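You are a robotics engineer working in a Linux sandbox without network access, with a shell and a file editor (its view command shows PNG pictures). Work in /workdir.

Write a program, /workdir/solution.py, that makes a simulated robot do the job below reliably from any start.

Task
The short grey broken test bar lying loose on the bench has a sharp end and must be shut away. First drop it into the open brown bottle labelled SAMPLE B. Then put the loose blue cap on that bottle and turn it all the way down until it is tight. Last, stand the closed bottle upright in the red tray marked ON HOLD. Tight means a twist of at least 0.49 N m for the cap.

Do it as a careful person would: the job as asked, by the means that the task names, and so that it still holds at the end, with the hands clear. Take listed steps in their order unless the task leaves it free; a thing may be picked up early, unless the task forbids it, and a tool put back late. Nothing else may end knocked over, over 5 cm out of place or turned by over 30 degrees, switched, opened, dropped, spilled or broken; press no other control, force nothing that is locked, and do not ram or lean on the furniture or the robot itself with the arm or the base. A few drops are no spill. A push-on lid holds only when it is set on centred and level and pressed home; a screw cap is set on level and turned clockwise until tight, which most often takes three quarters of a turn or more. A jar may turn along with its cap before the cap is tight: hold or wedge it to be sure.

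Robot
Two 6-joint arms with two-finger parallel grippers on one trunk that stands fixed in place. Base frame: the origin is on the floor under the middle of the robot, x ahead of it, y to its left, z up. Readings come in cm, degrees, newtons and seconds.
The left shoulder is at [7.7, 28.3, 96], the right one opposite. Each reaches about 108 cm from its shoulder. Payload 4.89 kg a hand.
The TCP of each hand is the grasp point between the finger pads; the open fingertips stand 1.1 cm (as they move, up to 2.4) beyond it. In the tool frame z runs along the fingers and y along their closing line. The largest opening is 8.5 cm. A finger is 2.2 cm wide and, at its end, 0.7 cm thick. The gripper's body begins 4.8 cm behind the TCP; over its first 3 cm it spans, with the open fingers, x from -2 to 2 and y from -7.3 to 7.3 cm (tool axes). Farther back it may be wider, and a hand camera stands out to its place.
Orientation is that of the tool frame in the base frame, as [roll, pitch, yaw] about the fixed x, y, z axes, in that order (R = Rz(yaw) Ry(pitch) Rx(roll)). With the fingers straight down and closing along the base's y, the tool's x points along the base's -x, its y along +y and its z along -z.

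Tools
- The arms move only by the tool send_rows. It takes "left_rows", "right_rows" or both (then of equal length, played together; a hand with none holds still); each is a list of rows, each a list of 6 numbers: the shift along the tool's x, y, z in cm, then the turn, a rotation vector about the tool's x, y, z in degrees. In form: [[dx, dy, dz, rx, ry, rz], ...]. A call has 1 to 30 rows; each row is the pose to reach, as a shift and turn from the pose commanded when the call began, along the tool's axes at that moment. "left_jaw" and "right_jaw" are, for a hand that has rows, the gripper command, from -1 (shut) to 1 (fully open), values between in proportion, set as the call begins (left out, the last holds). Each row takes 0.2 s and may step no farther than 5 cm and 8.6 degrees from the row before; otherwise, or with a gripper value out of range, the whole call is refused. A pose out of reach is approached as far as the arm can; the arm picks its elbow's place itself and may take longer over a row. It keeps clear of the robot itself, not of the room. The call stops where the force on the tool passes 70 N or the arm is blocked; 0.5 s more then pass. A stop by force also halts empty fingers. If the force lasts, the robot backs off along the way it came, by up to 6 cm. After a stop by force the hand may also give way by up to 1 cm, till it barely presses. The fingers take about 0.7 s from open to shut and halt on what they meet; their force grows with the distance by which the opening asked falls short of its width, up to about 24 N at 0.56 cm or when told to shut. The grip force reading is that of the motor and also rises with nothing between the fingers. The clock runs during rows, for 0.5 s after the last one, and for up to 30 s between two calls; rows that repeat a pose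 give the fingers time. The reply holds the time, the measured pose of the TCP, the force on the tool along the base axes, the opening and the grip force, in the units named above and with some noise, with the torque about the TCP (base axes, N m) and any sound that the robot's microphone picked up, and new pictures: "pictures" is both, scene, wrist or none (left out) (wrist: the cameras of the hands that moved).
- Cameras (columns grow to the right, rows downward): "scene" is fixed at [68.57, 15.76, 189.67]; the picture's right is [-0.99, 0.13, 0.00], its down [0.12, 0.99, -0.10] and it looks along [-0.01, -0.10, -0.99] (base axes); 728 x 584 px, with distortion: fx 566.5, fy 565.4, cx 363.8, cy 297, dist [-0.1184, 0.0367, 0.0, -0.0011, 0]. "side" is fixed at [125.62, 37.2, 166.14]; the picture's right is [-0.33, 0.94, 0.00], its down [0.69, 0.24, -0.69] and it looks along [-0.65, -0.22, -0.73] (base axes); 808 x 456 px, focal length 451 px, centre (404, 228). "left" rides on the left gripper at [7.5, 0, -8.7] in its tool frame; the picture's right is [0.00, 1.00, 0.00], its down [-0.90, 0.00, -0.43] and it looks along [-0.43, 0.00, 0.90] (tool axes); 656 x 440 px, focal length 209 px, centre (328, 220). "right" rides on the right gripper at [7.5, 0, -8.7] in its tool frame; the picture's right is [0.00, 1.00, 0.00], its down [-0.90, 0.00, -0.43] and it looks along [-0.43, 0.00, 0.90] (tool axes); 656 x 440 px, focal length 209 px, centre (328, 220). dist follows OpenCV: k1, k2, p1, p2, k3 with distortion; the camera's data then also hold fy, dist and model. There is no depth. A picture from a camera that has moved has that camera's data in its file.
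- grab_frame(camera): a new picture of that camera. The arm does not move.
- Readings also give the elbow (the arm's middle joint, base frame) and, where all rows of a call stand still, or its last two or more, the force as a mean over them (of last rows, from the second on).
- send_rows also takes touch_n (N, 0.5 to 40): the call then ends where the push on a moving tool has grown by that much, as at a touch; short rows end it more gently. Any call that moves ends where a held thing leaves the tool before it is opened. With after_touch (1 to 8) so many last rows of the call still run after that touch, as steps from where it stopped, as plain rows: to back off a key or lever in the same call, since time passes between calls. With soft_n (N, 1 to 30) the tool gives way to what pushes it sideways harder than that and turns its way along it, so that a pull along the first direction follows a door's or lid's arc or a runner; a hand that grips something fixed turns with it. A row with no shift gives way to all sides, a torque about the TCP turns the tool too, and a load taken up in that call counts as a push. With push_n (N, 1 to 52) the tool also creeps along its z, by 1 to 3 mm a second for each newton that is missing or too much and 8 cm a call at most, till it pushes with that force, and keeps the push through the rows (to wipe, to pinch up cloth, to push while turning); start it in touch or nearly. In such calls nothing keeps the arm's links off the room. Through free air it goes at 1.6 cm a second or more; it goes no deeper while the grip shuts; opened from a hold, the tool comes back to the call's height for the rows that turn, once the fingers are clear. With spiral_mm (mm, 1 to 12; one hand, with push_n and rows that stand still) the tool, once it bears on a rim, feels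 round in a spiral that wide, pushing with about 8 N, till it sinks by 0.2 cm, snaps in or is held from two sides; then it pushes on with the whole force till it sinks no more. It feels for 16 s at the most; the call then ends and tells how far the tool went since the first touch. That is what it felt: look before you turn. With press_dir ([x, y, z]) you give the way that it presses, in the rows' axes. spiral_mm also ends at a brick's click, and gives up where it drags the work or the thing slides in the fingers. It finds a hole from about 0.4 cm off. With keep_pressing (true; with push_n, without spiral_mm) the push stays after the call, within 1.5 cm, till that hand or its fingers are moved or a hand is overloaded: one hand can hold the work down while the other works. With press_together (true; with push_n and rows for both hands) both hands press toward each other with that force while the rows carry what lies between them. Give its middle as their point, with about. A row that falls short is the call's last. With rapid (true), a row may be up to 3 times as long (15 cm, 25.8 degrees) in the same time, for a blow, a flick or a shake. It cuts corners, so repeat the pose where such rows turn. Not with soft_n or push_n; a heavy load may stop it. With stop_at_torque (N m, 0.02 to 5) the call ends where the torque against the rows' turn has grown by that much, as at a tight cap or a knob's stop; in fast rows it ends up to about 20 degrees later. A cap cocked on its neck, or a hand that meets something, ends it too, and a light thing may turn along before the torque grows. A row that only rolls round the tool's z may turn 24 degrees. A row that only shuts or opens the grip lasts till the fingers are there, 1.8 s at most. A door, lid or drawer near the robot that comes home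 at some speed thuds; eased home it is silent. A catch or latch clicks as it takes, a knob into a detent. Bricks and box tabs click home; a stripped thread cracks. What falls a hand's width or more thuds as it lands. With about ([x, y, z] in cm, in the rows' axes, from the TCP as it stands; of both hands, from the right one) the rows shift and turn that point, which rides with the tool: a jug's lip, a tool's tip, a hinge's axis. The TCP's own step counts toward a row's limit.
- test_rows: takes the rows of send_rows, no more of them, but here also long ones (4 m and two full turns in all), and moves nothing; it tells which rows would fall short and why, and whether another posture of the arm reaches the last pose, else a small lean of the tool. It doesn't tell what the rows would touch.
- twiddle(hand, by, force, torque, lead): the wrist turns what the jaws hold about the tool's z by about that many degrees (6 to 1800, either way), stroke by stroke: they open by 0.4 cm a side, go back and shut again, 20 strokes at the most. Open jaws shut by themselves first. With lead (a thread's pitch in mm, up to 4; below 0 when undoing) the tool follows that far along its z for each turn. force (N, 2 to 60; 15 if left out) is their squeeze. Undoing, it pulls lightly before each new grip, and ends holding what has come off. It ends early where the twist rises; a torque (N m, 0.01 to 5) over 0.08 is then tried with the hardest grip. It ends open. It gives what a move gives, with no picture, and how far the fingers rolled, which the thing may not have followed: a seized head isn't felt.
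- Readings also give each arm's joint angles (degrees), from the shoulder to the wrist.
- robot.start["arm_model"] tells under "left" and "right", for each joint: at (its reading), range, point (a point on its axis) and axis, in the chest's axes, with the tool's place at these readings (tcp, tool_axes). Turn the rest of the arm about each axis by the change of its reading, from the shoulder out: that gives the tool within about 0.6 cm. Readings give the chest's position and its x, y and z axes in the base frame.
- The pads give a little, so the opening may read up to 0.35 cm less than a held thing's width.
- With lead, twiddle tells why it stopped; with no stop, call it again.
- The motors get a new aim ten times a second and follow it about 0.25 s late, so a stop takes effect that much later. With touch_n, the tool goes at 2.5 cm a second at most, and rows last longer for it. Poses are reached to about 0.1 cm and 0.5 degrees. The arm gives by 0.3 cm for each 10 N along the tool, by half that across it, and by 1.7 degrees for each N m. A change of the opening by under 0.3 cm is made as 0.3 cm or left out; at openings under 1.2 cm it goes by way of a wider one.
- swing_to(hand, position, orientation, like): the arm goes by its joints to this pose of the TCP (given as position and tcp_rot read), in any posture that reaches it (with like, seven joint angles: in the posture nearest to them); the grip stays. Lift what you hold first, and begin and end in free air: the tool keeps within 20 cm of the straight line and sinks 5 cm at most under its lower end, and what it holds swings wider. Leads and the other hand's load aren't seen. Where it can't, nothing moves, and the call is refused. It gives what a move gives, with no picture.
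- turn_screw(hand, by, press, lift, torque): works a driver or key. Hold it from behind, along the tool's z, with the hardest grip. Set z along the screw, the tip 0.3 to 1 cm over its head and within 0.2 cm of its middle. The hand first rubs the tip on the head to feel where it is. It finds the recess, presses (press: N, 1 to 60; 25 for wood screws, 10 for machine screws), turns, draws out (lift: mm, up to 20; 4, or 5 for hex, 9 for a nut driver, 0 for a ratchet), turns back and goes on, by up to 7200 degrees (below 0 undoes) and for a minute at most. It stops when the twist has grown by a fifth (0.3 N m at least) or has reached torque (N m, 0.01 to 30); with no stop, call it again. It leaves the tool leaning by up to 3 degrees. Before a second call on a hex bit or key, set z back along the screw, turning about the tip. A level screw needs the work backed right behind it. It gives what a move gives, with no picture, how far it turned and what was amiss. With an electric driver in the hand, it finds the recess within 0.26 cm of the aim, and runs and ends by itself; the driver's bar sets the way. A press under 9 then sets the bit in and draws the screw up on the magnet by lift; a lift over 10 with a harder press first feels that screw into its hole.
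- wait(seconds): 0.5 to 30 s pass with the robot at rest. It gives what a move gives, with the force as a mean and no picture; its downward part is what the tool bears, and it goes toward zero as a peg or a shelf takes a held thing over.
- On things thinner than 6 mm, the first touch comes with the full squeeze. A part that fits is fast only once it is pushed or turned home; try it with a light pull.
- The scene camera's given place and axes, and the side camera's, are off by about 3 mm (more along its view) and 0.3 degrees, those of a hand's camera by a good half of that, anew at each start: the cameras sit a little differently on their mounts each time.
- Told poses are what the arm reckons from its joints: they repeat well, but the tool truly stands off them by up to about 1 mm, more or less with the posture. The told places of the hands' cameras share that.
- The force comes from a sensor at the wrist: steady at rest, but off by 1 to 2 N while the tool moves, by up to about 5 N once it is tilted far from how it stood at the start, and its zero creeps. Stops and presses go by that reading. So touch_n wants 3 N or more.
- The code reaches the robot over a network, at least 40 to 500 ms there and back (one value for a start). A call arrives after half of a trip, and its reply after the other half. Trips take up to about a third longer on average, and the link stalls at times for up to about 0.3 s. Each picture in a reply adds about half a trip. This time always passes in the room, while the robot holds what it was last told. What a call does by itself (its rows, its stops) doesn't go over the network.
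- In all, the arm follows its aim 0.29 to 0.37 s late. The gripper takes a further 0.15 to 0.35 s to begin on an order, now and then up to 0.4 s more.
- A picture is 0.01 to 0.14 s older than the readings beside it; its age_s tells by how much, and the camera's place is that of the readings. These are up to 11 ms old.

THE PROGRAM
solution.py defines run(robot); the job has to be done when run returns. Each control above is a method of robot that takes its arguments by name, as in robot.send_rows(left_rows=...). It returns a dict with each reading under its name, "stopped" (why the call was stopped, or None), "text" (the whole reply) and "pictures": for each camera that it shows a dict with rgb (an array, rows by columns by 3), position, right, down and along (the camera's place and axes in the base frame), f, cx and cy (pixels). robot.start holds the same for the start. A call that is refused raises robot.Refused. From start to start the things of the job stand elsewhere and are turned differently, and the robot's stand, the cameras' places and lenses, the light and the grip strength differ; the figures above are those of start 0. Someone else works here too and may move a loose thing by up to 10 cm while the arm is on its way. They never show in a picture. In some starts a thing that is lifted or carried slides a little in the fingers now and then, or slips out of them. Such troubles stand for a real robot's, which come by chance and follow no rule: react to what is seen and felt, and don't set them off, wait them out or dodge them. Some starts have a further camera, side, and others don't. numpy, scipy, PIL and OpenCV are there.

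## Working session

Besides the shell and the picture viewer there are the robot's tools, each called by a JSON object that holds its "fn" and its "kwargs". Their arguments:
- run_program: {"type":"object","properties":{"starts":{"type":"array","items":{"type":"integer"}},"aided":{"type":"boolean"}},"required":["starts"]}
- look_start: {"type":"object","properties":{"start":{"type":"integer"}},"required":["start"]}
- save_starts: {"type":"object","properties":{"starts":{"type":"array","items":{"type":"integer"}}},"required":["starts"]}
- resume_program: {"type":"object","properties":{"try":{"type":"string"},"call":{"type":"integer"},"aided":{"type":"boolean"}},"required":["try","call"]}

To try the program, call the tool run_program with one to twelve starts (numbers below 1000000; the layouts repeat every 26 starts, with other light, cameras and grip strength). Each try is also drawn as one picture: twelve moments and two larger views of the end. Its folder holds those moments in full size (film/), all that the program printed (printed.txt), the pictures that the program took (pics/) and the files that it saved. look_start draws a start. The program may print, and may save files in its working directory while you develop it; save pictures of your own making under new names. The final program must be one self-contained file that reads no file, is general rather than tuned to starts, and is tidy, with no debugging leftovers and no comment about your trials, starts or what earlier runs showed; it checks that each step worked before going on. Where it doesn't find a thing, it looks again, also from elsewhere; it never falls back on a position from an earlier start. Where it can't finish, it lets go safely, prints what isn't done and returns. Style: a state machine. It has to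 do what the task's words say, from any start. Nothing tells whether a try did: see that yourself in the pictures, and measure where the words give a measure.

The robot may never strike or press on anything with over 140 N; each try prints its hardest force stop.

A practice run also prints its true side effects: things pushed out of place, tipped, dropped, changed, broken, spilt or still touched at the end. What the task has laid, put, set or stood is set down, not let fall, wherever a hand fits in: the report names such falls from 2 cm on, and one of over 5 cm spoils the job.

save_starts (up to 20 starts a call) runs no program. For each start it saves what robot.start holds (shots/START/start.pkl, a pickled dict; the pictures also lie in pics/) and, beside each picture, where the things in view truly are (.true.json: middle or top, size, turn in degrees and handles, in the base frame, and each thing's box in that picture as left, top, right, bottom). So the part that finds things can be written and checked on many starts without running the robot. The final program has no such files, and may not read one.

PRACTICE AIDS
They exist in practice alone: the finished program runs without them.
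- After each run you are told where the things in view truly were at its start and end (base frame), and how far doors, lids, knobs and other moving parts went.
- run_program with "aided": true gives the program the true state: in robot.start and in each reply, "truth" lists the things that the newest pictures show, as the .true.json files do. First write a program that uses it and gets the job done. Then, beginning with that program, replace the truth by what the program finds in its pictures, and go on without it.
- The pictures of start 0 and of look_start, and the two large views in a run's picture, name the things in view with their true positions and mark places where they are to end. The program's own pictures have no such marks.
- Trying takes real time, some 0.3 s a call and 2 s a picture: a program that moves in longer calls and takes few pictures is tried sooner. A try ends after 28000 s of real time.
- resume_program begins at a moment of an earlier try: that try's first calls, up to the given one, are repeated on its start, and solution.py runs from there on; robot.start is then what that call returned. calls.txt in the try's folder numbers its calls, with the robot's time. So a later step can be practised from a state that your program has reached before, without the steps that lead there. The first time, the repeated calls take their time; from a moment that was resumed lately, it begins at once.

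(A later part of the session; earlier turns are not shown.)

```bash
cd /workdir && cat src/b_vision.py
```

```text
# ---------------------------------------------------------------- seeing

def blur(image, sigma):
    return cv2.GaussianBlur(image, (0, 0), sigma)


def disc(radius):
    size = 2 * int(round(radius)) + 1
    return cv2.getStructuringElement(cv2.MORPH_ELLIPSE, (size, size))


def sample(image, uv, outside=0.0):
    """Bilinear values of an image at pixel places of shape (rows, columns, 2)."""
    return cv2.remap(image, uv.astype(np.float32), None, cv2.INTER_LINEAR,
                     borderMode=cv2.BORDER_CONSTANT, borderValue=outside)


class View:
    """One picture with its camera and the colour measures by which things stand out."""

    def __init__(self, picture, robot_spheres=None):
        self.picture = picture
        self.position = np.asarray(picture["position"], float)
        self.axes = np.array([picture["right"], picture["down"], picture["along"]], float)
        self.rgb = rgb = blur(np.asarray(picture["rgb"], np.float32), 0.5)
        r, g, b = np.moveaxis(np.log(rgb + 14), 2, 0)
        grey = np.sqrt(rgb.mean(axis=2) + 5)
        self.light = (r + g + b) / 3
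        self.red = r - g
        self.blue = b - (r + g) / 2
        blue_level = np.minimum(self.blue, 0.4) / 0.3
        dark_level = -grey / np.percentile(grey, 70)
        self.scarlet = r - g - np.maximum(g - b, 0)
        self.cues = {"red": np.minimum(self.scarlet, 0.5) / 0.35, "blue": blue_level,
                     "dark": dark_level / 0.35, "grey": -dark_level / 0.14,
                     "dark or blue": np.maximum(dark_level / 0.35, np.median(dark_level) / 0.35 + blue_level)}
        self.free = np.ones(grey.shape, np.float32)
        if robot_spheres is not None:
            self.hide(robot_spheres)
        self._blurred = {}

    def project(self, points):
        local = (np.asarray(points, float) - self.position) @ self.axes.T
        depth = np.maximum(local[..., 2], 0.5)
        x, y = np.clip(local[..., 0] / depth, -4, 4), np.clip(local[..., 1] / depth, -4, 4)
        if self.picture.get("dist") is not None:
            k1, k2, p1, p2, k3 = self.picture["dist"]
            r2 = np.minimum(x * x + y * y, 1.3)
            gain = 1 + k1 * r2 + k2 * r2 ** 2 + k3 * r2 ** 3
            x, y = (x * gain + 2 * p1 * x * y + p2 * (r2 + 2 * x * x),
                    y * gain + p1 * (r2 + 2 * y * y) + 2 * p2 * x * y)
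        f = self.picture["f"]
        return np.stack([self.picture["cx"] - 0.5 + f * x,
                         self.picture["cy"] - 0.5 + (self.picture.get("fy") or f) * y], axis=-1)

    def hide(self, spheres):
        """Mark the pixels that the robot covers."""
        depth = (spheres[:, :3] - self.position) @ self.axes[2]
        ahead = depth > spheres[:, 3] + 1.5
        for (u, v), radius, d in zip(self.project(spheres[ahead, :3]), spheres[ahead, 3], depth[ahead]):
            cv2.circle(self.free, (int(u), int(v)), int(self.picture["f"] * (radius * 1.1 + 0.1) / d) + 2, 0.0, -1)

    def cue(self, name, sigma):
        if (name, sigma) not in self._blurred:
            self._blurred[name, sigma] = blur(self.cues[name].astype(np.float32), sigma)
        return self._blurred[name, sigma]

    def outline(self, pieces):
        """Pixels on a solid's outline, their outward normals and the nearest model points."""
        flat = [self.project(piece) for piece in pieces]
        every = np.vstack(flat)
        corner = every.min(axis=0)
        zoom = 240 / max((every.max(axis=0) - corner).max(), 1)
        canvas = np.zeros((252, 252), np.uint8)
        for piece in flat:
            hull = cv2.convexHull(np.round(((piece - corner) * zoom + 5) * 16).astype(np.int32))
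            cv2.fillConvexPoly(canvas, hull, 1, shift=4)
        contour = max(cv2.findContours(canvas, cv2.RETR_EXTERNAL, cv2.CHAIN_APPROX_NONE)[0], key=len)
        contour = contour[:, 0].astype(float)
        contour = sum(np.roll(contour, k, axis=0) for k in range(-2, 3)) / 5
        tangent = np.roll(contour, -3, axis=0) - np.roll(contour, 3, axis=0)
        run = np.cumsum(np.linalg.norm(tangent, axis=1))
        pick = np.searchsorted(run, np.linspace(0, run[-1], 110, endpoint=False))
        normals = tangent[pick, ::-1] * [-1, 1]
        normals /= np.linalg.norm(normals, axis=1, keepdims=True) + 1e-9
        pixels = (contour[pick] - 5) / zoom + corner
        nearest = np.linalg.norm(pixels[:, None] - every[None], axis=2).argmin(axis=1)
        return pixels, normals, nearest

    def contrast(self, cue, sigma, pixels, normals):
        """How much stronger the cue is just inside the outline than just outside, and where that shows."""
        reach = max(1.3, 1.3 * sigma) * normals
        image = self.cue(cue, sigma)
        shows = sample(self.free, pixels - reach) * sample(self.free, pixels + reach) > 0.99
        steps = (sample(image, pixels - reach) - sample(image, pixels + reach)) * shows
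        return np.abs(steps) if cue == "grey" else steps, shows

    def support(self, thing, cue):
        """The share of the visible outline that lies on a real edge, and the share that is visible."""
        pixels, normals, _ = self.outline(thing.pieces())
        steps, shows = self.contrast(cue, 0.6, pixels + normals * np.array([-0.7, 0, 0.7])[:, None, None], normals)
        shows = shows[1]
        good = np.clip(steps.max(axis=0) / 0.4, 0, 1)
        return float(good[shows].mean()) if shows.any() else 0.0, float(shows.mean())

    def mask(self, thing):
        mask = np.zeros(self.free.shape, np.uint8)
        for piece in thing.pieces():
            cv2.fillConvexPoly(mask, cv2.convexHull(np.round(self.project(piece)).astype(np.int32)), 1)
        return mask

    def inside(self, thing, image):
        """The values of an image within a solid's outline."""
        return image[(cv2.erode(self.mask(thing), disc(1)) > 0) & (self.free > 0)]


def fit(views, make, cue, guess, spans):
    """Search within guess +- spans for the parameters whose solid make(*parameters) best fits the edges."""
    best, spans = np.array(guess, float), np.array(spans, float)
    per_axis = {1: 41, 2: 25, 3: 11, 4: 7}[len(best)]
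    for _ in range(8):
        pieces = make(*best).pieces()
        points = np.vstack(pieces)
        nudged = [np.vstack(make(*(best + 0.02 * row)).pieces()) for row in np.diag(spans)]
        tracks = []
        for view in views:
            pixels, normals, nearest = view.outline(pieces)
            here = view.project(points[nearest])
            slopes = np.array([(view.project(other[nearest]) - here) / 0.02 for other in nudged])
            tracks.append((view, pixels, normals, slopes))
        sweep = np.max([np.percentile(np.abs((s * n).sum(axis=2)), 90, axis=1) for _, _, n, s in tracks], axis=0)
        counts = np.clip(np.ceil(sweep / 0.15) * 2 + 1, 3, per_axis).astype(int)
        pitch = (2 * sweep / (counts - 1)).max()
        sigma = min((0.6, 1.2, 2.0, 3.2, 5.0), key=lambda s: abs(s - 0.6 * pitch))
        grid = np.array(list(itertools.product(*[np.linspace(-1, 1, n) for n in counts])))
        score = -1e-4 * (grid ** 2).sum(axis=1)
        for view, pixels, normals, slopes in tracks:
            steps, _ = view.contrast(cue, sigma, pixels + np.tensordot(grid, slopes, 1), normals)
            score += np.tanh(np.maximum(steps, -0.1)).mean(axis=1)
        best = best + grid[score.argmax()] * spans
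        if pitch < 0.2:
            break
        spans = spans * np.minimum(3.0 / (counts - 1), 0.6)
    return make(*best)


class Plan:
    """The space in front of the robot as a grid seen from above."""

    CELL = 0.25
    ORIGIN = np.array([40.0, -75.0])
    XY = ORIGIN + CELL * np.stack(np.meshgrid(np.arange(360), np.arange(600)), axis=-1)

    def __init__(self, view):
        self.view = view
        self._pixels = {}

    def layer(self, image, height):
        """A picture's values laid out on the level plane at that height over the bench."""
        if height not in self._pixels:
            plane = np.dstack([self.XY, np.full(self.XY.shape[:2], BENCH + height)])
            self._pixels[height] = self.view.project(plane)
        return sample(image.astype(np.float32), self._pixels[height])

    @classmethod
    def read(cls, grid, points):
        cells = np.round((np.asarray(points)[..., :2] - cls.ORIGIN) / cls.CELL).astype(int)
        return grid[np.clip(cells[..., 1], 0, grid.shape[0] - 1), np.clip(cells[..., 0], 0, grid.shape[1] - 1)]

    @classmethod
    def distances(cls, mask):
        """For each cell, how far the nearest cell of the mask is."""
        return cv2.distanceTransform((~mask).astype(np.uint8), cv2.DIST_L2, 5) * cls.CELL

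    @classmethod
    def patches(cls, mask, least, most):
        """The places of the cells of each connected patch whose area lies in the range."""
        count, labels, stats, _ = cv2.connectedComponentsWithStats(mask.astype(np.uint8))
        return [cls.XY[labels == k] for k in range(1, count) if least < stats[k, 4] * cls.CELL ** 2 < most]

    @classmethod
    def peaks(cls, score, least, count, spacing):
        score = score.copy()
        for _ in range(count):
            cell = np.unravel_index(score.argmax(), score.shape)
            if score[cell] < least:
                return
            yield cell
            cv2.circle(score, (int(cell[1]), int(cell[0])), int(spacing / cls.CELL), -1.0, -1)


class Bench:
    """Where the bench top is, what is bare on it and where coloured clutter stands."""

    CLUTTER_HEIGHT = 3.2

    def __init__(self, plan, tray):
        seen = plan.layer(plan.view.free, 0) > 0.99
        inset = tray.inset(np.dstack([Plan.XY, np.zeros(seen.shape)]))
        self.bare = seen & (inset < -2) & (inset > -14)
        light, red, blue = self.tints(plan)
        plain = seen & (np.abs(light) < 0.3) & (np.abs(red) < 0.035) & (np.abs(blue) < 0.05)
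        plain = cv2.morphologyEx(plain.astype(np.uint8), cv2.MORPH_OPEN, disc(5))
        _, labels = cv2.connectedComponents(plain)
        self.bare = labels == np.bincount(labels[self.bare & (plain > 0)], minlength=2).argmax()
        top = np.zeros_like(plain)
        cv2.fillConvexPoly(top, cv2.convexHull(cv2.findNonZero(self.bare.astype(np.uint8))), 1)
        self.to_edge = Plan.distances(top == 0)
        self.to_marks = Plan.distances(~self.bare)
        self.coloured = (top > 0) & seen & ((np.abs(red) > 0.16) | (np.abs(blue) > 0.2))
        self.to_clutter = Plan.distances(self.coloured)

    def colour(self, plan):
        """The brightness, redness and blueness of the bare top in a picture."""
        view = plan.view
        shown = self.bare & (plan.layer(view.free, 0) > 0.99)
        return np.array([np.median(plan.layer(image, 0)[shown]) if shown.any() else 0.0
                         for image in (view.light, view.red, view.blue)])

    def tints(self, plan):
        view = plan.view
        return [blur(plan.layer(image, 0), 2) - level
                for image, level in zip((view.light, view.red, view.blue), self.colour(plan))]

    def discount(self, plan, things):
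        """Take the things of the job out of the clutter."""
        own = cv2.dilate(sum(plan.layer(plan.view.mask(thing), 0) for thing in things), disc(7)) > 0
        rest = cv2.morphologyEx((self.coloured & ~own).astype(np.uint8), cv2.MORPH_OPEN, disc(2))
        self.to_clutter = Plan.distances(rest > 0)

    def distance(self, points):
        return np.hypot(Plan.read(self.to_clutter, points), np.maximum(points[:, 2] - BENCH - self.CLUTTER_HEIGHT, 0))


def best_of(view, things, cue, accept, least):
    """Of the fitted candidates, the one whose outline is best borne out, if well enough."""
    rated = [(view.support(thing, cue), thing) for thing in things if accept(thing)]
    rated = [(share, thing) for (share, visible), thing in rated if share > least and visible > 0.55]
    return max(rated, key=lambda pair: pair[0])[1] if rated else None


def share(values):
    return float(np.mean(values)) if len(values) else 0.0


def find_tray(plan):
    view, found = plan.view, []
    mask = cv2.morphologyEx(plan.layer(view.scarlet > 0.25, 1.5), cv2.MORPH_CLOSE, disc(3)) > 0.5
    for cells in Plan.patches(mask, 90, 420):
        (x, y), _, angle = cv2.minAreaRect(cells.astype(np.float32))
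        found += [fit([view], Tray, "red", (x, y, angle + quarter), (2.5, 2.5, 8)) for quarter in (0, 90)]
    return best_of(view, found, "red", lambda t: share(view.inside(t, view.scarlet) > 0.22) > 0.5, 0.6)


def fit_standing(views, profile, cue, near, reach, floor=0.0):
    return fit(views, lambda x, y: Round.standing(profile, x, y, floor), cue, near[:2], (reach, reach))


def fit_lying(views, profile, cue, near, azimuth, reach, swing, floor=0.0):
    return fit(views, lambda x, y, a: Round.lying(profile, x, y, a, floor), cue,
               (near[0], near[1], azimuth), (reach, reach, swing))


def is_blue(view, cap):
    return share(view.inside(cap, view.blue) > 0.18) > 0.75


def is_dark(view, bottle, level):
    return share(view.inside(bottle, view.light) < level - 0.55) > 0.4


def find_cap(plan, bench):
    view, found = plan.view, []
    mask = (plan.layer(view.blue - bench.colour(plan)[2] > 0.2, 1.5) > 0.5) & (bench.to_edge > 0)
    for cells in Plan.patches(mask, 7, 48):
        near = cells.mean(axis=0)
        found.append(fit_standing([view], CAP, "blue", near, 1.5))
        found += [fit_lying([view], CAP, "blue", near, a, 1.2, 30) for a in (0, 60, 120)]
    return best_of(view, found, "blue", lambda c: is_blue(view, c), 0.75)


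def find_bottle(plan, bench, profile):
    view, found = plan.view, []
    cue = "dark or blue" if profile is CAPPED else "dark"
    level = bench.colour(plan)[0]
    dark = np.clip((level - view.light - 0.4) / 0.6, 0, 1) * view.free
    body = disc(3.2 / Plan.CELL).astype(np.float32)
    layers = [cv2.filter2D(plan.layer(dark, height), -1, body / body.sum()) for height in (3.5, 8)]
    on_bench = (bench.to_edge > 0.5).astype(np.float32)

    def accept(bottle):
        return is_dark(view, bottle, level)

    for cell in Plan.peaks((layers[0] + layers[1]) / 2 * on_bench, 0.35, 6, 5):
        found.append(fit_standing([view], profile, cue, Plan.XY[cell], 2.5))
    sure = best_of(view, found, cue, accept, 0.85)
    if sure:
        return sure
    for cell in Plan.peaks(layers[0] * on_bench, 0.45, 4, 7):
        found += [fit_lying([view], profile, cue, Plan.XY[cell] + 1.5 * heading(a)[:2], a, 3, 25)
                  for a in range(0, 360, 45)]
    return best_of(view, found, cue, accept, 0.68)


def bar_shading(along, out):
    """The look of the lying bar, a bright core between dark rims, and the ground that counts with it."""
    radius = np.interp(along, *np.array(BAR).T)
    ground = (along > -1) & (along < BAR_LENGTH + 1) & (np.abs(out) < 1.6)
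    shade = 0.5 * np.exp(-(out / (0.45 * radius)) ** 2) - np.exp(-((np.abs(out) - 0.85 * radius) / 0.2) ** 2)
    shade *= (along > 0) & (along < BAR_LENGTH)
    shade = (shade - shade[ground].mean()) * ground
    return (shade / np.linalg.norm(shade)).astype(np.float32), ground.astype(np.float32)


def match_bar(view, near, azimuth, reach, swing):
    """The lying bar that best explains the shading near a place, and how well it does (up to 1)."""
    along, out = (a.ravel() for a in np.meshgrid(np.linspace(-0.9, BAR_LENGTH + 0.9, 40), np.linspace(-1.5, 1.5, 21)))
    shade, _ = bar_shading(along, out)
    best, spans = np.array([near[0], near[1], azimuth]), np.array([reach, reach, swing], float)
    grid = np.array(list(itertools.product(np.linspace(-1, 1, 9), np.linspace(-1, 1, 9), np.linspace(-1, 1, 5))))
    for _ in range(4):
        trials = best + grid * spans
        middles = np.c_[trials[:, :2], np.full(len(trials), BENCH + BAR[0][1])]
        axes = np.c_[cos(trials[:, 2]), sin(trials[:, 2]), np.zeros(len(trials))]
        sides = np.cross(axes, middles - view.position)
        sides /= np.linalg.norm(sides, axis=1, keepdims=True)
        pixels = view.project(middles[:, None] + axes[:, None] * (along - BAR_LENGTH / 2)[:, None]
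                              + sides[:, None] * out[:, None])
        shows = sample(view.free, pixels) > 0.99
        values = sample(view.cue("grey", 0.6), pixels)
        values = (values - (values * shows).sum(axis=1, keepdims=True) / (shows.sum(axis=1, keepdims=True) + 1e-6)) * shows
        scores = values @ shade / np.sqrt((values ** 2).sum(axis=1) + 0.05 * len(shade))
        best, spans = trials[scores.argmax()], spans * 0.4
    return float(scores.max()), Round.lying(BAR, *best)


def find_bar(plan, bench):
    view = plan.view
    light = plan.layer(view.light, BAR[0][1])
    light -= blur(light, 5)
    x, y = np.meshgrid(*[np.arange(-26, 27) * Plan.CELL] * 2)
    azimuths, matches = range(0, 360, 6), []
    for azimuth in azimuths:
        shade, ground = bar_shading(x * cos(azimuth) + y * sin(azimuth) + BAR_LENGTH / 2,
                                    y * cos(azimuth) - x * sin(azimuth))
        energy = cv2.filter2D(light * light, -1, ground)
        matches.append(cv2.filter2D(light, -1, shade) / np.sqrt(np.abs(energy) + 0.5))
    matches = np.array(matches)
    usable = (bench.to_edge > 0.5) & (plan.layer(view.free, 0) > 0.99) & (Plan.XY[..., 0] < FARTHEST)
    found = []
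    for cell in Plan.peaks(matches.max(axis=0) * usable, 0.35, 4, 6):
        azimuth = azimuths[matches[:, cell[0], cell[1]].argmax()]
        found += [match_bar(view, Plan.XY[cell], azimuth + half, 1.2, 6) for half in (0, 180)]
    found = [(score, bar) for score, bar in found if score > 0.47 and is_grey(view, bar, bench.colour(plan))]
    return max(found, key=lambda pair: pair[0])[1] if found else None


def is_grey(view, bar, colour):
    red, blue = view.inside(bar, view.red), view.inside(bar, view.blue)
    return share((np.abs(red - colour[1]) < 0.2) & (np.abs(blue - colour[2]) < 0.15)) > 0.7


def cue_for(thing):
    return {BOTTLE: "dark", CAPPED: "dark or blue", CAP: "blue", BAR: "grey"}[thing.profile]


def in_sight(view, thing):
    return view.support(thing, "dark")[1] > 0.35


def borne_out(views, thing, cue, least):
    """Whether the thing's outline shows well in the pictures that have it in sight."""
    shares = [good for good, visible in (view.support(thing, cue) for view in views) if visible > 0.25]
    return share(shares) > least


def refit(views, thing, reach=1.8):
    """The thing as the pictures show it near its supposed place, or None if it is not there."""
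    cue, floor = cue_for(thing), thing.lowest - BENCH
    if thing.profile is BAR:
        score, found = match_bar(views[0], thing.middle, azimuth_of(thing.axis), reach, 10)
        if score < 0.35:
            return None
        found = fit_lying(views, BAR, cue, found.middle, azimuth_of(found.axis), 0.25, 2)
    elif thing.lying_down:
        found = fit_lying(views, thing.profile, cue, thing.middle, azimuth_of(thing.axis), reach, 25, floor)
    else:
        found = fit_standing(views, thing.profile, cue, thing.base, reach, floor)
        found = found if thing.upright else found.reversed()
    return found if borne_out(views, found, cue, 0.6) else None


def refit_tray(view, tray):
    found = fit([view], Tray, "red", (tray.middle[0], tray.middle[1], tray.azimuth), (1.8, 1.8, 6))
    return found if borne_out([view], found, "red", 0.7) else None


def slid_bottle(view, bottle):
    """The held bottle where a picture shows it, which may be lower than supposed; None if it does not show."""
    away = unit((bottle.base - view.position) * [1, 1, 0])

    def make(down, out):
        return Round(bottle.profile, bottle.at(-down) + out * away, bottle.axis)

    found = fit([view], make, "dark", (1.3, 0.0), (2.0, 0.8))
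    return found if borne_out([view], found, "dark", 0.7) else None


def find_held_bar(before, after, shift, bar, station, axes):
    """The bar between the fingers, from what changed between two pictures while the hand made that shift.

    The bar may have slid along itself or along the fingers, or pivoted at the pads. None if it does not show.
    """
    change = blur(np.abs(before.rgb - after.rgb).max(axis=2), 0.6)
    free = before.free * after.free
    noise = 2.0 * np.median(change[free > 0]) + 1.0
    evidence = (np.clip((change - noise) / (noise + 6.0), 0, 1) - 0.4) * free
    along, across = (a.ravel() for a in np.meshgrid(np.linspace(0.1, BAR_LENGTH - 0.1, 30), [-0.75, 0.0, 0.75]))
    across = across * np.interp(along, *np.array(BAR).T)
    slide, out, pitch = (a.reshape(-1, 1) for a in np.meshgrid(
        np.arange(-1.0, 3.9, 0.2), np.arange(-0.6, 0.7, 0.15), np.arange(-45, 45.1, 1.5)))
    normal = np.cross(axes[:, 1], bar.axis)
    directions = cos(pitch) * bar.axis + sin(pitch) * normal
    bases = bar.at(station) + out * normal + (slide - station) * directions
    total = shown = 0.0
    for offset in (-shift, 0.0):
        sides = np.cross(directions, bases + offset - after.position)
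        sides /= np.linalg.norm(sides, axis=1, keepdims=True)
        pixels = after.project((bases + offset)[:, None] + along[:, None] * directions[:, None]
                               + across[:, None] * sides[:, None])
        total, shown = total + sample(evidence, pixels).sum(axis=1), shown + sample(free, pixels).sum(axis=1)
    best = np.argmax(total - (np.abs(slide) + 2 * np.abs(out) + 0.1 * np.abs(pitch)).ravel())
    return Round(BAR, bases[best], directions[best]) if total[best] > 0.25 * max(shown[best], 50) else None


def face(view, thing, station, radius):
    """The pixels of a disc across the thing's axis."""
    side = unit(np.cross(thing.axis, [0.6, 0.8, 0.0]))
    angles = np.arange(0, 360, 15)[:, None]
    rim = thing.at(station) + radius * (cos(angles) * side + sin(angles) * np.cross(thing.axis, side))
    mask = np.zeros(view.free.shape, np.uint8)
    cv2.fillConvexPoly(mask, np.round(view.project(rim)).astype(np.int32), 1)
    return (mask > 0) & (view.free > 0)


def shows_bar_inside(view, bottle):
    """Whether the bright end of the bar shows through the mouth."""
    mouth = face(view, bottle, MOUTH, 1.35)
    if not mouth.any():
        return False
    spot = cv2.erode(np.where(mouth, view.light, 0), disc(2)).max()
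    surroundings = np.percentile(view.light[view.free > 0], 60)
    return spot > max(surroundings - 0.5, np.percentile(view.light[mouth], 25) + 0.6)


def shows_hollow(view, cap):
    """Whether the upper face of a standing cap is its open one, which has the shading of the inner wall."""
    return False


def wears_cap(view, bottle):
    return share(view.inside(cap_over(bottle, CAP_SEAT), view.blue) > 0.18) > 0.5
```

```bash
cd /workdir && cat src/c_motion.py
```

```text
# ---------------------------------------------------------------- moving

class Setback(Exception):
    """A step did not work; the message tells what was seen or felt."""


class Grip:
    """A way to take a round thing.

    The tool's z meets the thing's axis at `station`, `depth` beyond the TCP, and makes the angle
    `slant` with the way back along that axis. With `camera` 1 the camera is toward the first end.
    """

    def __init__(self, station, slant, depth, width=0.0, opening=OPEN, stand_off=0.0, camera=1):
        self.station, self.slant, self.depth, self.camera = station, slant, depth, camera
        self.width, self.opening, self.stand_off = width, opening, stand_off

    def pose(self, thing, azimuth, back=0.0):
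        """The tool's pose on the thing; it comes from above if that lies, else toward the azimuth."""
        inward = -UP if thing.lying_down else heading(azimuth)
        inward = unit(inward - (inward @ thing.axis) * thing.axis)
        z = sin(self.slant) * inward - cos(self.slant) * thing.axis
        x = -self.camera * (cos(self.slant) * inward + sin(self.slant) * thing.axis)
        return thing.at(self.station) - (self.depth + back) * z, np.c_[x, np.cross(z, x), z]


def bar_grip(slant, camera):
    """Close to the bar's centre of mass, with the fingertips just off the bench."""
    lean = abs(slant - 90)
    height = 0.15 + fingertip(1.5) * cos(lean) + 1.1 * sin(lean)
    return Grip(3.4, slant, (height - BAR[0][1]) / cos(lean), 1.55, 3.6, 6.0, camera)


def cap_grip(slant, camera=1):
    lean = min(slant, 180 - slant)
    depth = (0.35 + fingertip(4.6) * cos(lean) + 1.1 * sin(lean) - CAP_HEIGHT / 2) / cos(lean)
    return Grip(CAP_HEIGHT / 2, slant, depth, 4.65, 6.4, 5.0, camera)


def bottle_grip(station, slant):
    return Grip(station, slant, 0.5, 6.95, OPEN, 9.0)


WOUND = 325          # clockwise turn that is left in a wrist that is wound back
DROP_GRIPS = [bar_grip(slant, -1) for slant in (100, 112)]
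BAR_GRIPS = [bar_grip(slant, camera) for slant in (90, 70, 110, 55, 125) for camera in (-1, 1)]
SCREW_GRIP = cap_grip(0)
CAP_GRIPS = [cap_grip(slant, camera) for slant in (0, 25, 45, 135) for camera in (1, -1)]
HOLD_GRIPS = [bottle_grip(5.6, 65), bottle_grip(5.2, 62)]
BOTTLE_GRIPS = [bottle_grip(7.0, 55), bottle_grip(7.3, 65), bottle_grip(7.0, 45)]


def line(start, end, step=2.5):
    """Poses along a straight way, without the first."""
    twist = Rotation.from_matrix(start[1].T @ end[1]).as_rotvec(degrees=True)
    count = int(np.ceil(max(np.linalg.norm(end[0] - start[0]) / step, np.linalg.norm(twist) / 7.0, 1)))
    return [(start[0] + (end[0] - start[0]) * t, start[1] @ turn(twist, t)) for t in np.arange(1, count + 1) / count]


def shifted(pose, offset):
    return pose[0] + offset, pose[1]


def alike(pose, other, distance, degrees):
    angle = np.degrees(Rotation.from_matrix(pose[1].T @ other[1]).magnitude())
    return np.linalg.norm(pose[0] - other[0]) < distance and angle < degrees


def placing(load, target, axes):
    """The tool pose, turned as little as may be from these axes, that brings its load to the target."""
    axes = Rotation.from_rotvec(np.cross(axes @ load.axis, target.axis)).as_matrix() @ axes
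    return target.middle - axes @ load.middle, axes


class Hand:
    """One arm with its gripper: its readings, what it holds and its basic moves."""

    def __init__(self, rig, name):
        self.rig, self.name = rig, name
        self.arm = Arm(rig.readings["arm_model"][name], np.array(rig.readings["chest position"]))
        self.rest = (self.arm.base + [34.0, 0.0, 19.0], tool_axes(0))
        self.grip = None                     # how the fingers are closed on something
        self.load = None                     # what they have lifted, in the tool frame
        self.camera_error = np.zeros(3)      # in the tool frame

    def reading(self, name):
        return np.array(self.rig.readings[f"{self.name}_{name}"], float)

    @property
    def pose(self):
        return self.reading("position"), Rotation.from_euler("xyz", self.reading("tcp_rot"), degrees=True).as_matrix()

    @property
    def joints(self):
        return np.delete(self.reading("joint angles"), 2)

    @property
    def opening(self):
        return float(self.reading("gripper_width"))

    @property
    def other(self):
        return self.rig.right if self is self.rig.left else self.rig.left

    @property
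    def carried(self):
        """The load in the base frame."""
        return self.load.moved(*self.pose)

    @property
    def roll_left(self):
        """How far the wrist can still turn clockwise."""
        return Arm.HIGH[5] + self.arm.side * self.joints[5]

    def spheres(self, pose=None, opening=None):
        """The gripper and the arm as spheres, now or at a pose; None if that is out of reach."""
        joints = self.joints if pose is None else self.arm.joints(*pose)
        if joints is None:
            return None
        gripper = gripper_spheres(round(opening or self.opening, 1))
        return np.vstack([placed(gripper, *(pose or self.pose)), self.arm.link_spheres(joints)])

    def downward(self, position, roll_left):
        """The pose with the fingers straight down and that much clockwise turn left; None if out of reach."""
        joints = self.arm.joints(position, tool_axes(azimuth_of(position - self.arm.base)))
        if joints is None:
            return None
        joints[5] = self.arm.side * (roll_left - Arm.HIGH[5])
        return position, self.arm.axes(joints)

    def send(self, rows, opening=None, **options):
        """Play rows; return why the call stopped, or None."""
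        if opening is not None:
            options[f"{self.name}_jaw"] = float(np.clip(2 * opening / OPEN - 1, -1, 1))
        options[f"{self.name}_rows"] = [[float(v) for v in row] for row in rows]
        stopped = self.rig.call("send_rows", **options)["stopped"]
        if self.load and "left the tool" in (stopped or ""):
            self.lose_hold()
        for hand in self.rig.hands:
            if hand.grip and hand.opening < hand.grip.width - 0.6:
                hand.lose_hold()
        return stopped

    def lose_hold(self):
        self.grip = self.load = None
        raise Setback(f"the {self.name} hand lost what it held")

    def follow(self, poses, opening=None, **options):
        """Run through the poses, in as many calls as it takes; return why that stopped, or None."""
        poses = list(poses) + [poses[-1]]
        while poses:
            position, axes = self.pose
            poses[:1] = line(self.pose, poses[0], 4.5)
            rows = []
            while poses and len(rows) < 30 and (not rows or np.linalg.norm(rows[-1][3:]) < 110):
                aim = poses.pop(0)
                twist = Rotation.from_matrix(axes.T @ aim[1]).as_rotvec(degrees=True)
                rows.append(np.r_[axes.T @ (aim[0] - position), twist])
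            stopped = self.send(rows, opening, **options)
            if stopped:
                return stopped
            if not alike(self.pose, aim, 1.5, 6.0):
                return "it fell short"
        return None

    def go(self, poses, opening=None):
        """Run through poses in free air."""
        stopped = self.follow(poses, opening)
        if stopped:
            raise Setback(f"the {self.name} arm did not get through: {stopped}")

    def move(self, pose):
        """Go straight to a pose and take out what error remains."""
        self.go(line(self.pose, pose))
        if not alike(self.pose, pose, 0.12, 1.0):
            self.go(line(self.pose, pose))

    def feel(self, pose, force=4.0):
        """Creep straight toward a pose; True if something is touched on the way."""
        return bool(self.follow(line(self.pose, pose, 0.4), touch_n=force))

    def roll(self, degrees, step, **options):
        """Turn about the fingers' line, clockwise as seen along them."""
        angles = np.linspace(0, degrees, int(np.ceil(abs(degrees) / step)) + 1)[1:]
        stopped = len(angles) and self.send([[0, 0, 0, 0, 0, angle] for angle in angles], **options)
        if stopped:
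            raise Setback(f"the {self.name} wrist did not get round: {stopped}")

    def set_fingers(self, opening):
        self.send([np.zeros(6)] * 5, opening)

    def close_on(self, grip):
        self.set_fingers(0.0)
        if abs(self.opening - grip.width) > 0.45:
            width = self.opening
            self.set_fingers(grip.opening)
            self.draw_back(grip.stand_off)
            raise Setback(f"the {self.name} fingers closed to {width:.1f} cm instead of {grip.width:.1f}")
        self.grip = grip

    def release(self):
        opening, self.grip, self.load = self.grip.opening, None, None
        self.set_fingers(opening)

    def let_go(self):
        """Open the fingers and draw them off along their own length."""
        distance = self.grip.stand_off
        self.release()
        self.draw_back(distance)

    def draw_back(self, distance):
        self.go(line(self.pose, shifted(self.pose, -distance * self.pose[1][:, 2]), 1.5))


class Rig:
    """The robot with its newest readings."""

    def __init__(self, robot):
        self.robot = robot
        self.readings = dict(robot.start)
        self.fixed_cameras = [name for name in ("scene", "side") if name in robot.start["pictures"]]
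        self.left, self.right = self.hands = Hand(self, "left"), Hand(self, "right")

    @property
    def carrier(self):
        """The hand that has a load, if any."""
        return next((hand for hand in self.hands if hand.load), None)

    @property
    def upper_first(self):
        return sorted(self.hands, key=lambda hand: -hand.pose[0][2])

    def call(self, control, **arguments):
        try:
            reply = getattr(self.robot, control)(**arguments)
        except self.robot.Refused as refusal:
            raise Setback(f"a call was refused: {refusal}") from None
        self.readings.update(reply)
        return reply

    def view(self, camera):
        view = View(self.call("grab_frame", camera=camera)["pictures"][camera])
        for hand in self.hands:
            if hand.name == camera:
                view.position = view.position - hand.pose[1] @ hand.camera_error
        view.hide(np.vstack([hand.spheres() for hand in self.hands]))
        return view


class Room:
    """What is known to stand on the bench, and the ways through it."""

    LEAST = 1.2          # the narrowest gap that a hand is sent through
    AMPLE = 3.0

    def __init__(self):
        self.bench = self.tray = None
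        self.things = {}
        self.failed = []     # poses in which taking a thing did not work

    def gap(self, spheres, skip=None):
        """The distance from the spheres to the nearest thing on the bench."""
        solids = [self.bench, self.tray] + [thing for kind, thing in self.things.items() if kind != skip]
        return min([(solid.distance(spheres[:, :3]) - spheres[:, 3]).min() for solid in solids if solid] or [np.inf])

    def clearance(self, hand, pose, opening=None, load=None, skip=None, others=None, floor=0.0):
        """The narrowest gap round a hand at a pose; below 0 where it cannot be there."""
        spheres = hand.spheres(pose, opening)
        if spheres is None:
            return -np.inf
        if load is not None:
            spheres = np.vstack([spheres, placed(load.spheres(), *pose)])
        if (spheres[:, 2] - spheres[:, 3]).min() < BENCH + floor - 0.1:
            return -np.inf
        others = hand.other.spheres() if others is None else others
        to_other = (cdist(spheres[:, :3], others[:, :3]) - spheres[:, 3:] - others[:, 3]).min()
        return min(self.gap(spheres, skip), to_other + 0.5)

    def way(self, hand, goal, opening=None):
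        """Poses that lead up and across to over the goal, and those that lead down to it, clear of everything."""
        start, first, last = hand.pose, hand.joints, hand.arm.joints(*goal)
        if last is None:
            raise Setback(f"the {hand.name} hand cannot reach that far")
        width = max(hand.opening, opening or 0.0)
        if hand.load is None:
            margin, stride, heights = 2.5, 3.5, BENCH + np.array([23.0, 30.0, 17.0, 38.0, 11.0])
        else:
            grounded = start[0][2] - hand.carried.lowest + BENCH
            margin, stride = 1.3, 2.0
            heights = np.maximum(grounded + np.array([1.5, 4.5, 8, 12, 17, 22, 28]), goal[0][2])

        def clearance(pose, floor=0.0):
            return self.clearance(hand, pose, width, hand.load, floor=floor)

        leave, arrive = (min(margin, max(clearance(end), -1.0) - 0.2) for end in (start, goal))
        turns = Rotation.from_matrix([hand.arm.axes(q) for q in np.linspace(first, last, 25)])
        swing = 24 * np.degrees((turns[:-1].inv() * turns[1:]).magnitude().max())
        for height in heights:
            a, b = (np.r_[end[0][:2], max(end[0][2], height)] for end in (start, goal))
            count = int(np.ceil(max(swing / 6.0, np.linalg.norm(b - a) / stride, 1)))
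            across = [(a + (b - a) * t, hand.arm.axes(first + (last - first) * t))
                      for t in np.arange(1, count + 1) / count]
            up, down = line(start, (a, start[1]), stride), line((b, goal[1]), goal)
            if (all(clearance(pose, 0.7) >= min(margin, max(leave, arrive) + 0.2) for pose in across)
                    and all(clearance(pose, -1.0) >= leave for pose in up)
                    and all(clearance(pose) >= arrive for pose in down)):
                return up + across, down
        raise Setback(f"there is no clear way for the {hand.name} hand")

    def travel(self, hand, goal, opening=None):
        over, down = self.way(hand, goal, opening)
        hand.go(over + down, opening)

    def approach(self, hand, grip, thing, skip=None, others=None, lift=0.0):
        """The merit of the best azimuth from which the hand can use the grip on the thing, and that azimuth."""
        straight = azimuth_of(thing.middle - hand.arm.base)
        if thing.lying_down:
            options = [(0.0, straight)]
        elif grip.slant == 0:
            poses = [(left, hand.downward(grip.pose(thing, 0)[0], left)) for left in range(WOUND, 0, -30)]
            options = [(0.003 * (WOUND - left), azimuth_of(-pose[1][:, 0])) for left, pose in poses if pose]
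        else:
            options = [(0.012 * abs(swing), straight + swing) for swing in range(-75, 76, 15)]
        best = None
        for cost, azimuth in sorted(options, key=lambda option: option[0]):
            if best and best[0] >= self.AMPLE - cost:
                break
            poses = [grip.pose(thing, azimuth, back) for back in (0.0, grip.stand_off / 2, grip.stand_off)]
            cost += 1.5 * sum(alike(poses[0], pose, 2.0, 20.0) for pose in self.failed)
            gap = self.AMPLE
            for pose in poses + [shifted(poses[0], UP * lift)]:
                if gap >= self.LEAST:
                    gap = min(gap, self.clearance(hand, pose, grip.opening, skip=skip or thing.kind, others=others))
            if gap >= self.LEAST and (best is None or gap - cost > best[0]):
                best = gap - cost, azimuth
        return best

    def free_places(self, kind, near, room):
        """Bare places with that much room to the other things, the nearest first."""
        places = Plan.XY[::12, ::12].reshape(-1, 2)
        places = places[(Plan.read(self.bench.to_marks, places) > 4.0) & (Plan.read(self.bench.to_edge, places) > 8.0)]
        places = places[np.argsort(np.linalg.norm(places - near[:2], axis=1))]
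        return [(x, y) for x, y in places[:150] if self.gap(np.array([[x, y, BENCH + 1.0, 0.0]]), kind) > room]
```

```bash
cd /workdir && sed -n 1,300p src/d_job.py
```

```text
# ---------------------------------------------------------------- planning

BAR_DEPTH = 4.6                      # how far the bar is put into the bottle before it is let go
TRAY_HOVER = 4.5                     # how high the bottle is carried over the tray's floor
WORK_PLACE = np.array([74.0, 0.0])   # where both hands have the easiest reach

Taking = collections.namedtuple("Taking", "hand grip azimuth")


def first_good(options):
    """Of (merit, plan) pairs in order of preference, the first good plan, else the best one, else None."""
    fallback = (-np.inf, None)
    for merit, plan in options:
        if merit > 1.7:
            return plan
        fallback = max(fallback, (merit, plan), key=lambda pair: pair[0])
    return fallback[1]


class Planner:
    """Chooses hands, grips and places. A method gives None where there is no way."""

    def __init__(self, rig, room):
        self.rig, self.room = rig, room

    def hands_for(self, thing):
        return sorted(self.rig.hands, key=lambda hand: apart(hand.arm.base, thing.middle))

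    def insertion(self, hand, grip):
        bottle = self.room.things["bottle"]
        return self.room.approach(hand, grip, bar_over(bottle, BAR_DEPTH), skip="bottle", lift=BAR_DEPTH + 3)

    def bar_taking(self):
        """How to take the bar so that it can be put into the bottle."""
        bar = self.room.things["bar"]

        def options():
            for grip, hand in itertools.product(DROP_GRIPS, self.hands_for(bar)):
                pick = self.room.approach(hand, grip, bar, lift=10)
                if pick and self.insertion(hand, grip):
                    yield pick[0], Taking(hand, grip, pick[1])

        return first_good(options())

    def watch_pose(self, watcher, azimuth):
        """Where a hand's camera sees the bottle's mouth from the side, as against that azimuth."""
        for distance, angle in itertools.product((15, 22, 30, 40), (90, 105, 70, 120, 55)):
            pose = Grip(MOUTH + 3, 48, distance).pose(self.room.things["bottle"], azimuth - watcher.arm.side * angle)
            if self.room.clearance(watcher, pose, OPEN) > 4.0:
                return pose
        raise Setback("the free hand cannot get a view of the bottle")

    def sweep(self, capper):
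        """All the room that a hand needs to put the cap on and turn it."""
        seated = cap_over(self.room.things["bottle"], CAP_SEAT)
        poses = [capper.downward(SCREW_GRIP.pose(seated, 0, back)[0], left)
                 for back in (-0.5, 6.0) for left in range(WOUND, 0, -40)]
        return None if None in poses else np.vstack([capper.spheres(pose, SCREW_GRIP.opening) for pose in poses])

    def capping(self):
        """How one hand holds the bottle and the other takes the cap, if that is still loose."""
        bottle, cap = self.room.things["bottle"], self.room.things.get("cap")

        def options():
            for capper in self.hands_for(cap or bottle):
                holder, needed = capper.other, self.sweep(capper)
                pick = self.room.approach(capper, SCREW_GRIP, cap, lift=15) if cap else (np.inf, None)
                if needed is None or pick is None:
                    continue
                if cap:
                    needed = np.vstack([needed, capper.spheres(SCREW_GRIP.pose(cap, pick[1]), SCREW_GRIP.opening)])
                for grip in HOLD_GRIPS:
                    hold = self.room.approach(holder, grip, bottle, others=needed)
                    if hold:
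                        plan = Taking(holder, grip, hold[1]), Taking(capper, SCREW_GRIP, pick[1])
                        yield min(pick[0], hold[0]), plan

        return first_good(options())

    def transfer(self, thing, grips, targets):
        """How to take a thing so that it can be brought to the first of the targets that allows it."""
        picks = [(hand, grip, self.room.approach(hand, grip, thing, lift=TRAY_HOVER))
                 for grip in grips for hand in self.hands_for(thing)]
        picks = [(hand, grip, pick) for hand, grip, pick in picks if pick]

        def options():
            for target in targets:
                for hand, grip, pick in picks:
                    put = self.room.approach(hand, grip, target, lift=TRAY_HOVER)
                    if put:
                        yield min(pick[0], put[0]), (Taking(hand, grip, pick[1]), target)

        return first_good(options()) if picks else None

    def tray_places(self):
        """The closed bottle in the tray: in its middle, or nearer if the reach is short."""
        tray = self.room.tray
        places = [tray.middle + distance * unit((hand.arm.base - tray.middle) * [1, 1, 0])
                  for distance in (1.0, 2.0) for hand in self.hands_for(tray)]
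        return [Round.standing(CAPPED, x, y, Tray.FLOOR) for x, y, _ in [tray.middle] + places]

    def bench_places(self, thing, near, lying):
        places = self.room.free_places(thing.kind, near, 11.0)[:40:2]
        if lying:
            return [Round.lying(thing.profile, x, y, azimuth) for x, y in places for azimuth in (0, 180, 270)]
        return [Round.standing(thing.profile, x, y) for x, y in places]

    def better_places(self, kind, suits):
        """Places on the bench where, with the thing there, suits() holds. A cap on its back is laid on its side."""
        things = self.room.things
        thing = things[kind]
        for target in self.bench_places(thing, WORK_PLACE, kind == "bar" or thing.axis[2] < -0.7):
            things[kind] = target
            good = suits is None or suits()
            things[kind] = thing
            if good:
                yield target

    def rearrangement(self, remedies):
        """How to do the first of the remedies that can be done: to bring a thing to a place that suits."""
        grips = {"bottle": BOTTLE_GRIPS + HOLD_GRIPS, "cap": CAP_GRIPS, "bar": BAR_GRIPS}
        for kind, suits in remedies:
            if kind in self.room.things:
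                places = itertools.islice(self.better_places(kind, suits), 6)
                plan = self.transfer(self.room.things[kind], grips[kind], places)
                if plan:
                    return plan
        return None


# ---------------------------------------------------------------- the job

TIGHT = 0.49                         # the twist that the task asks for
TWIST_AIM = 0.68                     # leaves a margin for friction and the sensor's error
LOOKOUTS = ((78.0, 18.0), (78.0, -18.0), (70.0, 45.0), (70.0, -45.0), (88.0, 10.0))


class State(enum.Enum):
    SURVEY = enum.auto()
    CHOOSE = enum.auto()
    TAKE_BAR = enum.auto()
    AIM_BAR = enum.auto()
    DROP_BAR = enum.auto()
    INSPECT_BOTTLE = enum.auto()
    HOLD_BOTTLE = enum.auto()
    TAKE_CAP = enum.auto()
    SET_CAP = enum.auto()
    GRIP_CAP = enum.auto()
    TURN_CAP = enum.auto()
    TAKE_BOTTLE = enum.auto()
    STORE_BOTTLE = enum.auto()
    REARRANGE = enum.auto()
    PUT_DOWN = enum.auto()
    RECOVER = enum.auto()
    GIVE_UP = enum.auto()
    REPORT = enum.auto()


class Job:
    """The state machine: each state is the method of its name and returns the next state."""

    MOST_VISITS = 18                 # of any one state

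    def __init__(self, robot):
        self.rig, self.room = Rig(robot), Room()
        self.planner = Planner(self.rig, self.room)
        self.things = self.room.things
        self.plan = None
        self.bar_in = False          # believed to be in the bottle
        self.bar_dropped = False     # let go inside the mouth
        self.bar_sought = False      # looked for all over the bench in vain
        self.bar_seen = False        # seen in the bottle
        self.cap_on = self.tight = self.stored = False
        self.turned = 0.0            # how far the cap has been turned on
        self.load_setbacks = 0       # since the load was lifted

    def run(self):
        state, visits = State.SURVEY, collections.Counter()
        while state:
            visits[state] += 1
            state = state if visits[state] <= self.MOST_VISITS else State.GIVE_UP
            state = self.attempt(getattr(self, state.name.lower()))

    def attempt(self, step):
        """Do a step. Whatever goes wrong in it, the hands are then brought to safety."""
        try:
            return step()
        except Exception as trouble:
            print(f"Setback in {step.__name__}: {trouble}.")
            return State.RECOVER

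    # -- looking

    def park(self):
        for hand in self.rig.upper_first:
            if not hand.grip and not alike(hand.pose, hand.rest, 1.0, 5.0):
                self.room.travel(hand, hand.rest, OPEN)

    def views(self):
        """Pictures of the bench from one place after another."""
        for camera in self.rig.fixed_cameras + [hand.name for hand in self.rig.hands if hand.load]:
            yield self.rig.view(camera)
        for x, y in LOOKOUTS:
            place = np.array([x, y, BENCH + 34.0])
            hand = min(self.rig.hands, key=lambda hand: (bool(hand.load), apart(hand.arm.base, place)))
            pose = place, tool_axes(azimuth_of(place - hand.arm.base), 10)
            self.park()
            if self.room.clearance(hand, pose, OPEN) > 6.0:
                self.room.travel(hand, pose, OPEN)
                yield self.rig.view(hand.name)

    def missing(self, found):
        wanted = ["tray", "bottle"] + ["cap"] * (not self.cap_on) + ["bar"] * (not self.bar_in)
        held = self.rig.carrier and self.rig.carrier.load.kind
        return [kind for kind in wanted if kind != held and not found.get(kind)]

    def search(self, plan, found):
        """Add what a picture shows of the missing things to those found."""
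        clear_view = not found and not self.rig.carrier
        found["tray"] = found.get("tray") or find_tray(plan)
        renew = found["tray"] and (clear_view or not self.room.bench)
        if renew:
            self.room.bench = Bench(plan, found["tray"])
        bench = self.room.bench
        if bench and "bottle" in self.missing(found):
            bottle = found["bottle"] = find_bottle(plan, bench, CAPPED if self.cap_on else BOTTLE)
            if bottle and self.bar_seen and not self.tight and not self.rig.carrier:
                self.cap_on = wears_cap(plan.view, bottle)
                found["bottle"] = Round(CAPPED if self.cap_on else BOTTLE, bottle.base, bottle.axis)
        for kind, find in (("cap", find_cap), ("bar", find_bar)):
            if bench and kind in self.missing(found):
                found[kind] = find(plan, bench)
        if renew:
            bench.discount(plan, [thing for thing in found.values() if thing])

    def survey(self):
        """Clear the view and find all that the job still needs."""
        self.park()
        found = {}
        for view in self.views():
            self.search(Plan(view), found)
            if not self.missing(found):
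                break
        missing = self.missing(found)
        found = {kind: thing for kind, thing in found.items() if thing and not (kind == "cap" and self.cap_on)}
        if "cap" in found and "cap" in self.things and found["cap"].axis @ self.things["cap"].axis < -0.5:
            found["cap"] = found["cap"].reversed()
        self.room.tray = found.pop("tray", self.room.tray)
        if missing in ([], ["bar"]):
            self.things.clear()
        self.things.update(found)
        self.park()
        if missing == ["bar"]:
            self.bar_in = self.bar_sought = True
        elif missing and self.rig.carrier:
            return State.PUT_DOWN
        elif missing:
            raise Setback("I do not find the " + " or the ".join(missing))
        return State.CHOOSE

    def sight(self, kind, views):
        """Measure a thing from near by."""
        thing = refit(views, self.things[kind])
        if thing is None:
            raise Setback(f"the {kind} is not where it was")
        self.things[kind] = thing
        return thing

    def mind_bottle(self, hand):
        """Before a hand goes down, make sure that the bottle has not been moved."""
        bottle, missed = self.things["bottle"], False
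        for camera in [hand.name] + self.rig.fixed_cameras:
            view = self.rig.view(camera)
            if in_sight(view, bottle):
                if refit([view], bottle):
                    return
                missed = True
        if missed:
            raise Setback("the bottle is not where it was")

    # -- deciding

    def choose(self):
        if self.rig.carrier:
            return self.go_on_with(self.rig.carrier)
        planner, bottle = self.planner, self.things["bottle"]
        if self.tight:
            self.stored = bottle.upright and self.room.tray.inset(bottle.base) > bottle.radius - 0.6
            if self.stored:
                return State.REPORT
            state, self.plan = State.TAKE_BOTTLE, planner.transfer(bottle, BOTTLE_GRIPS, planner.tray_places())
            remedies = [("bottle", None)]
        elif not bottle.upright:
            state, self.plan, remedies = None, None, [("bottle", None)]
        elif not self.bar_in:
            state, self.plan = State.TAKE_BAR, planner.bar_taking()
            remedies = [("bottle", lambda: planner.bar_taking() and planner.capping()),
                        ("bottle", planner.bar_taking), ("bar", planner.bar_taking), ("bar", None),
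```

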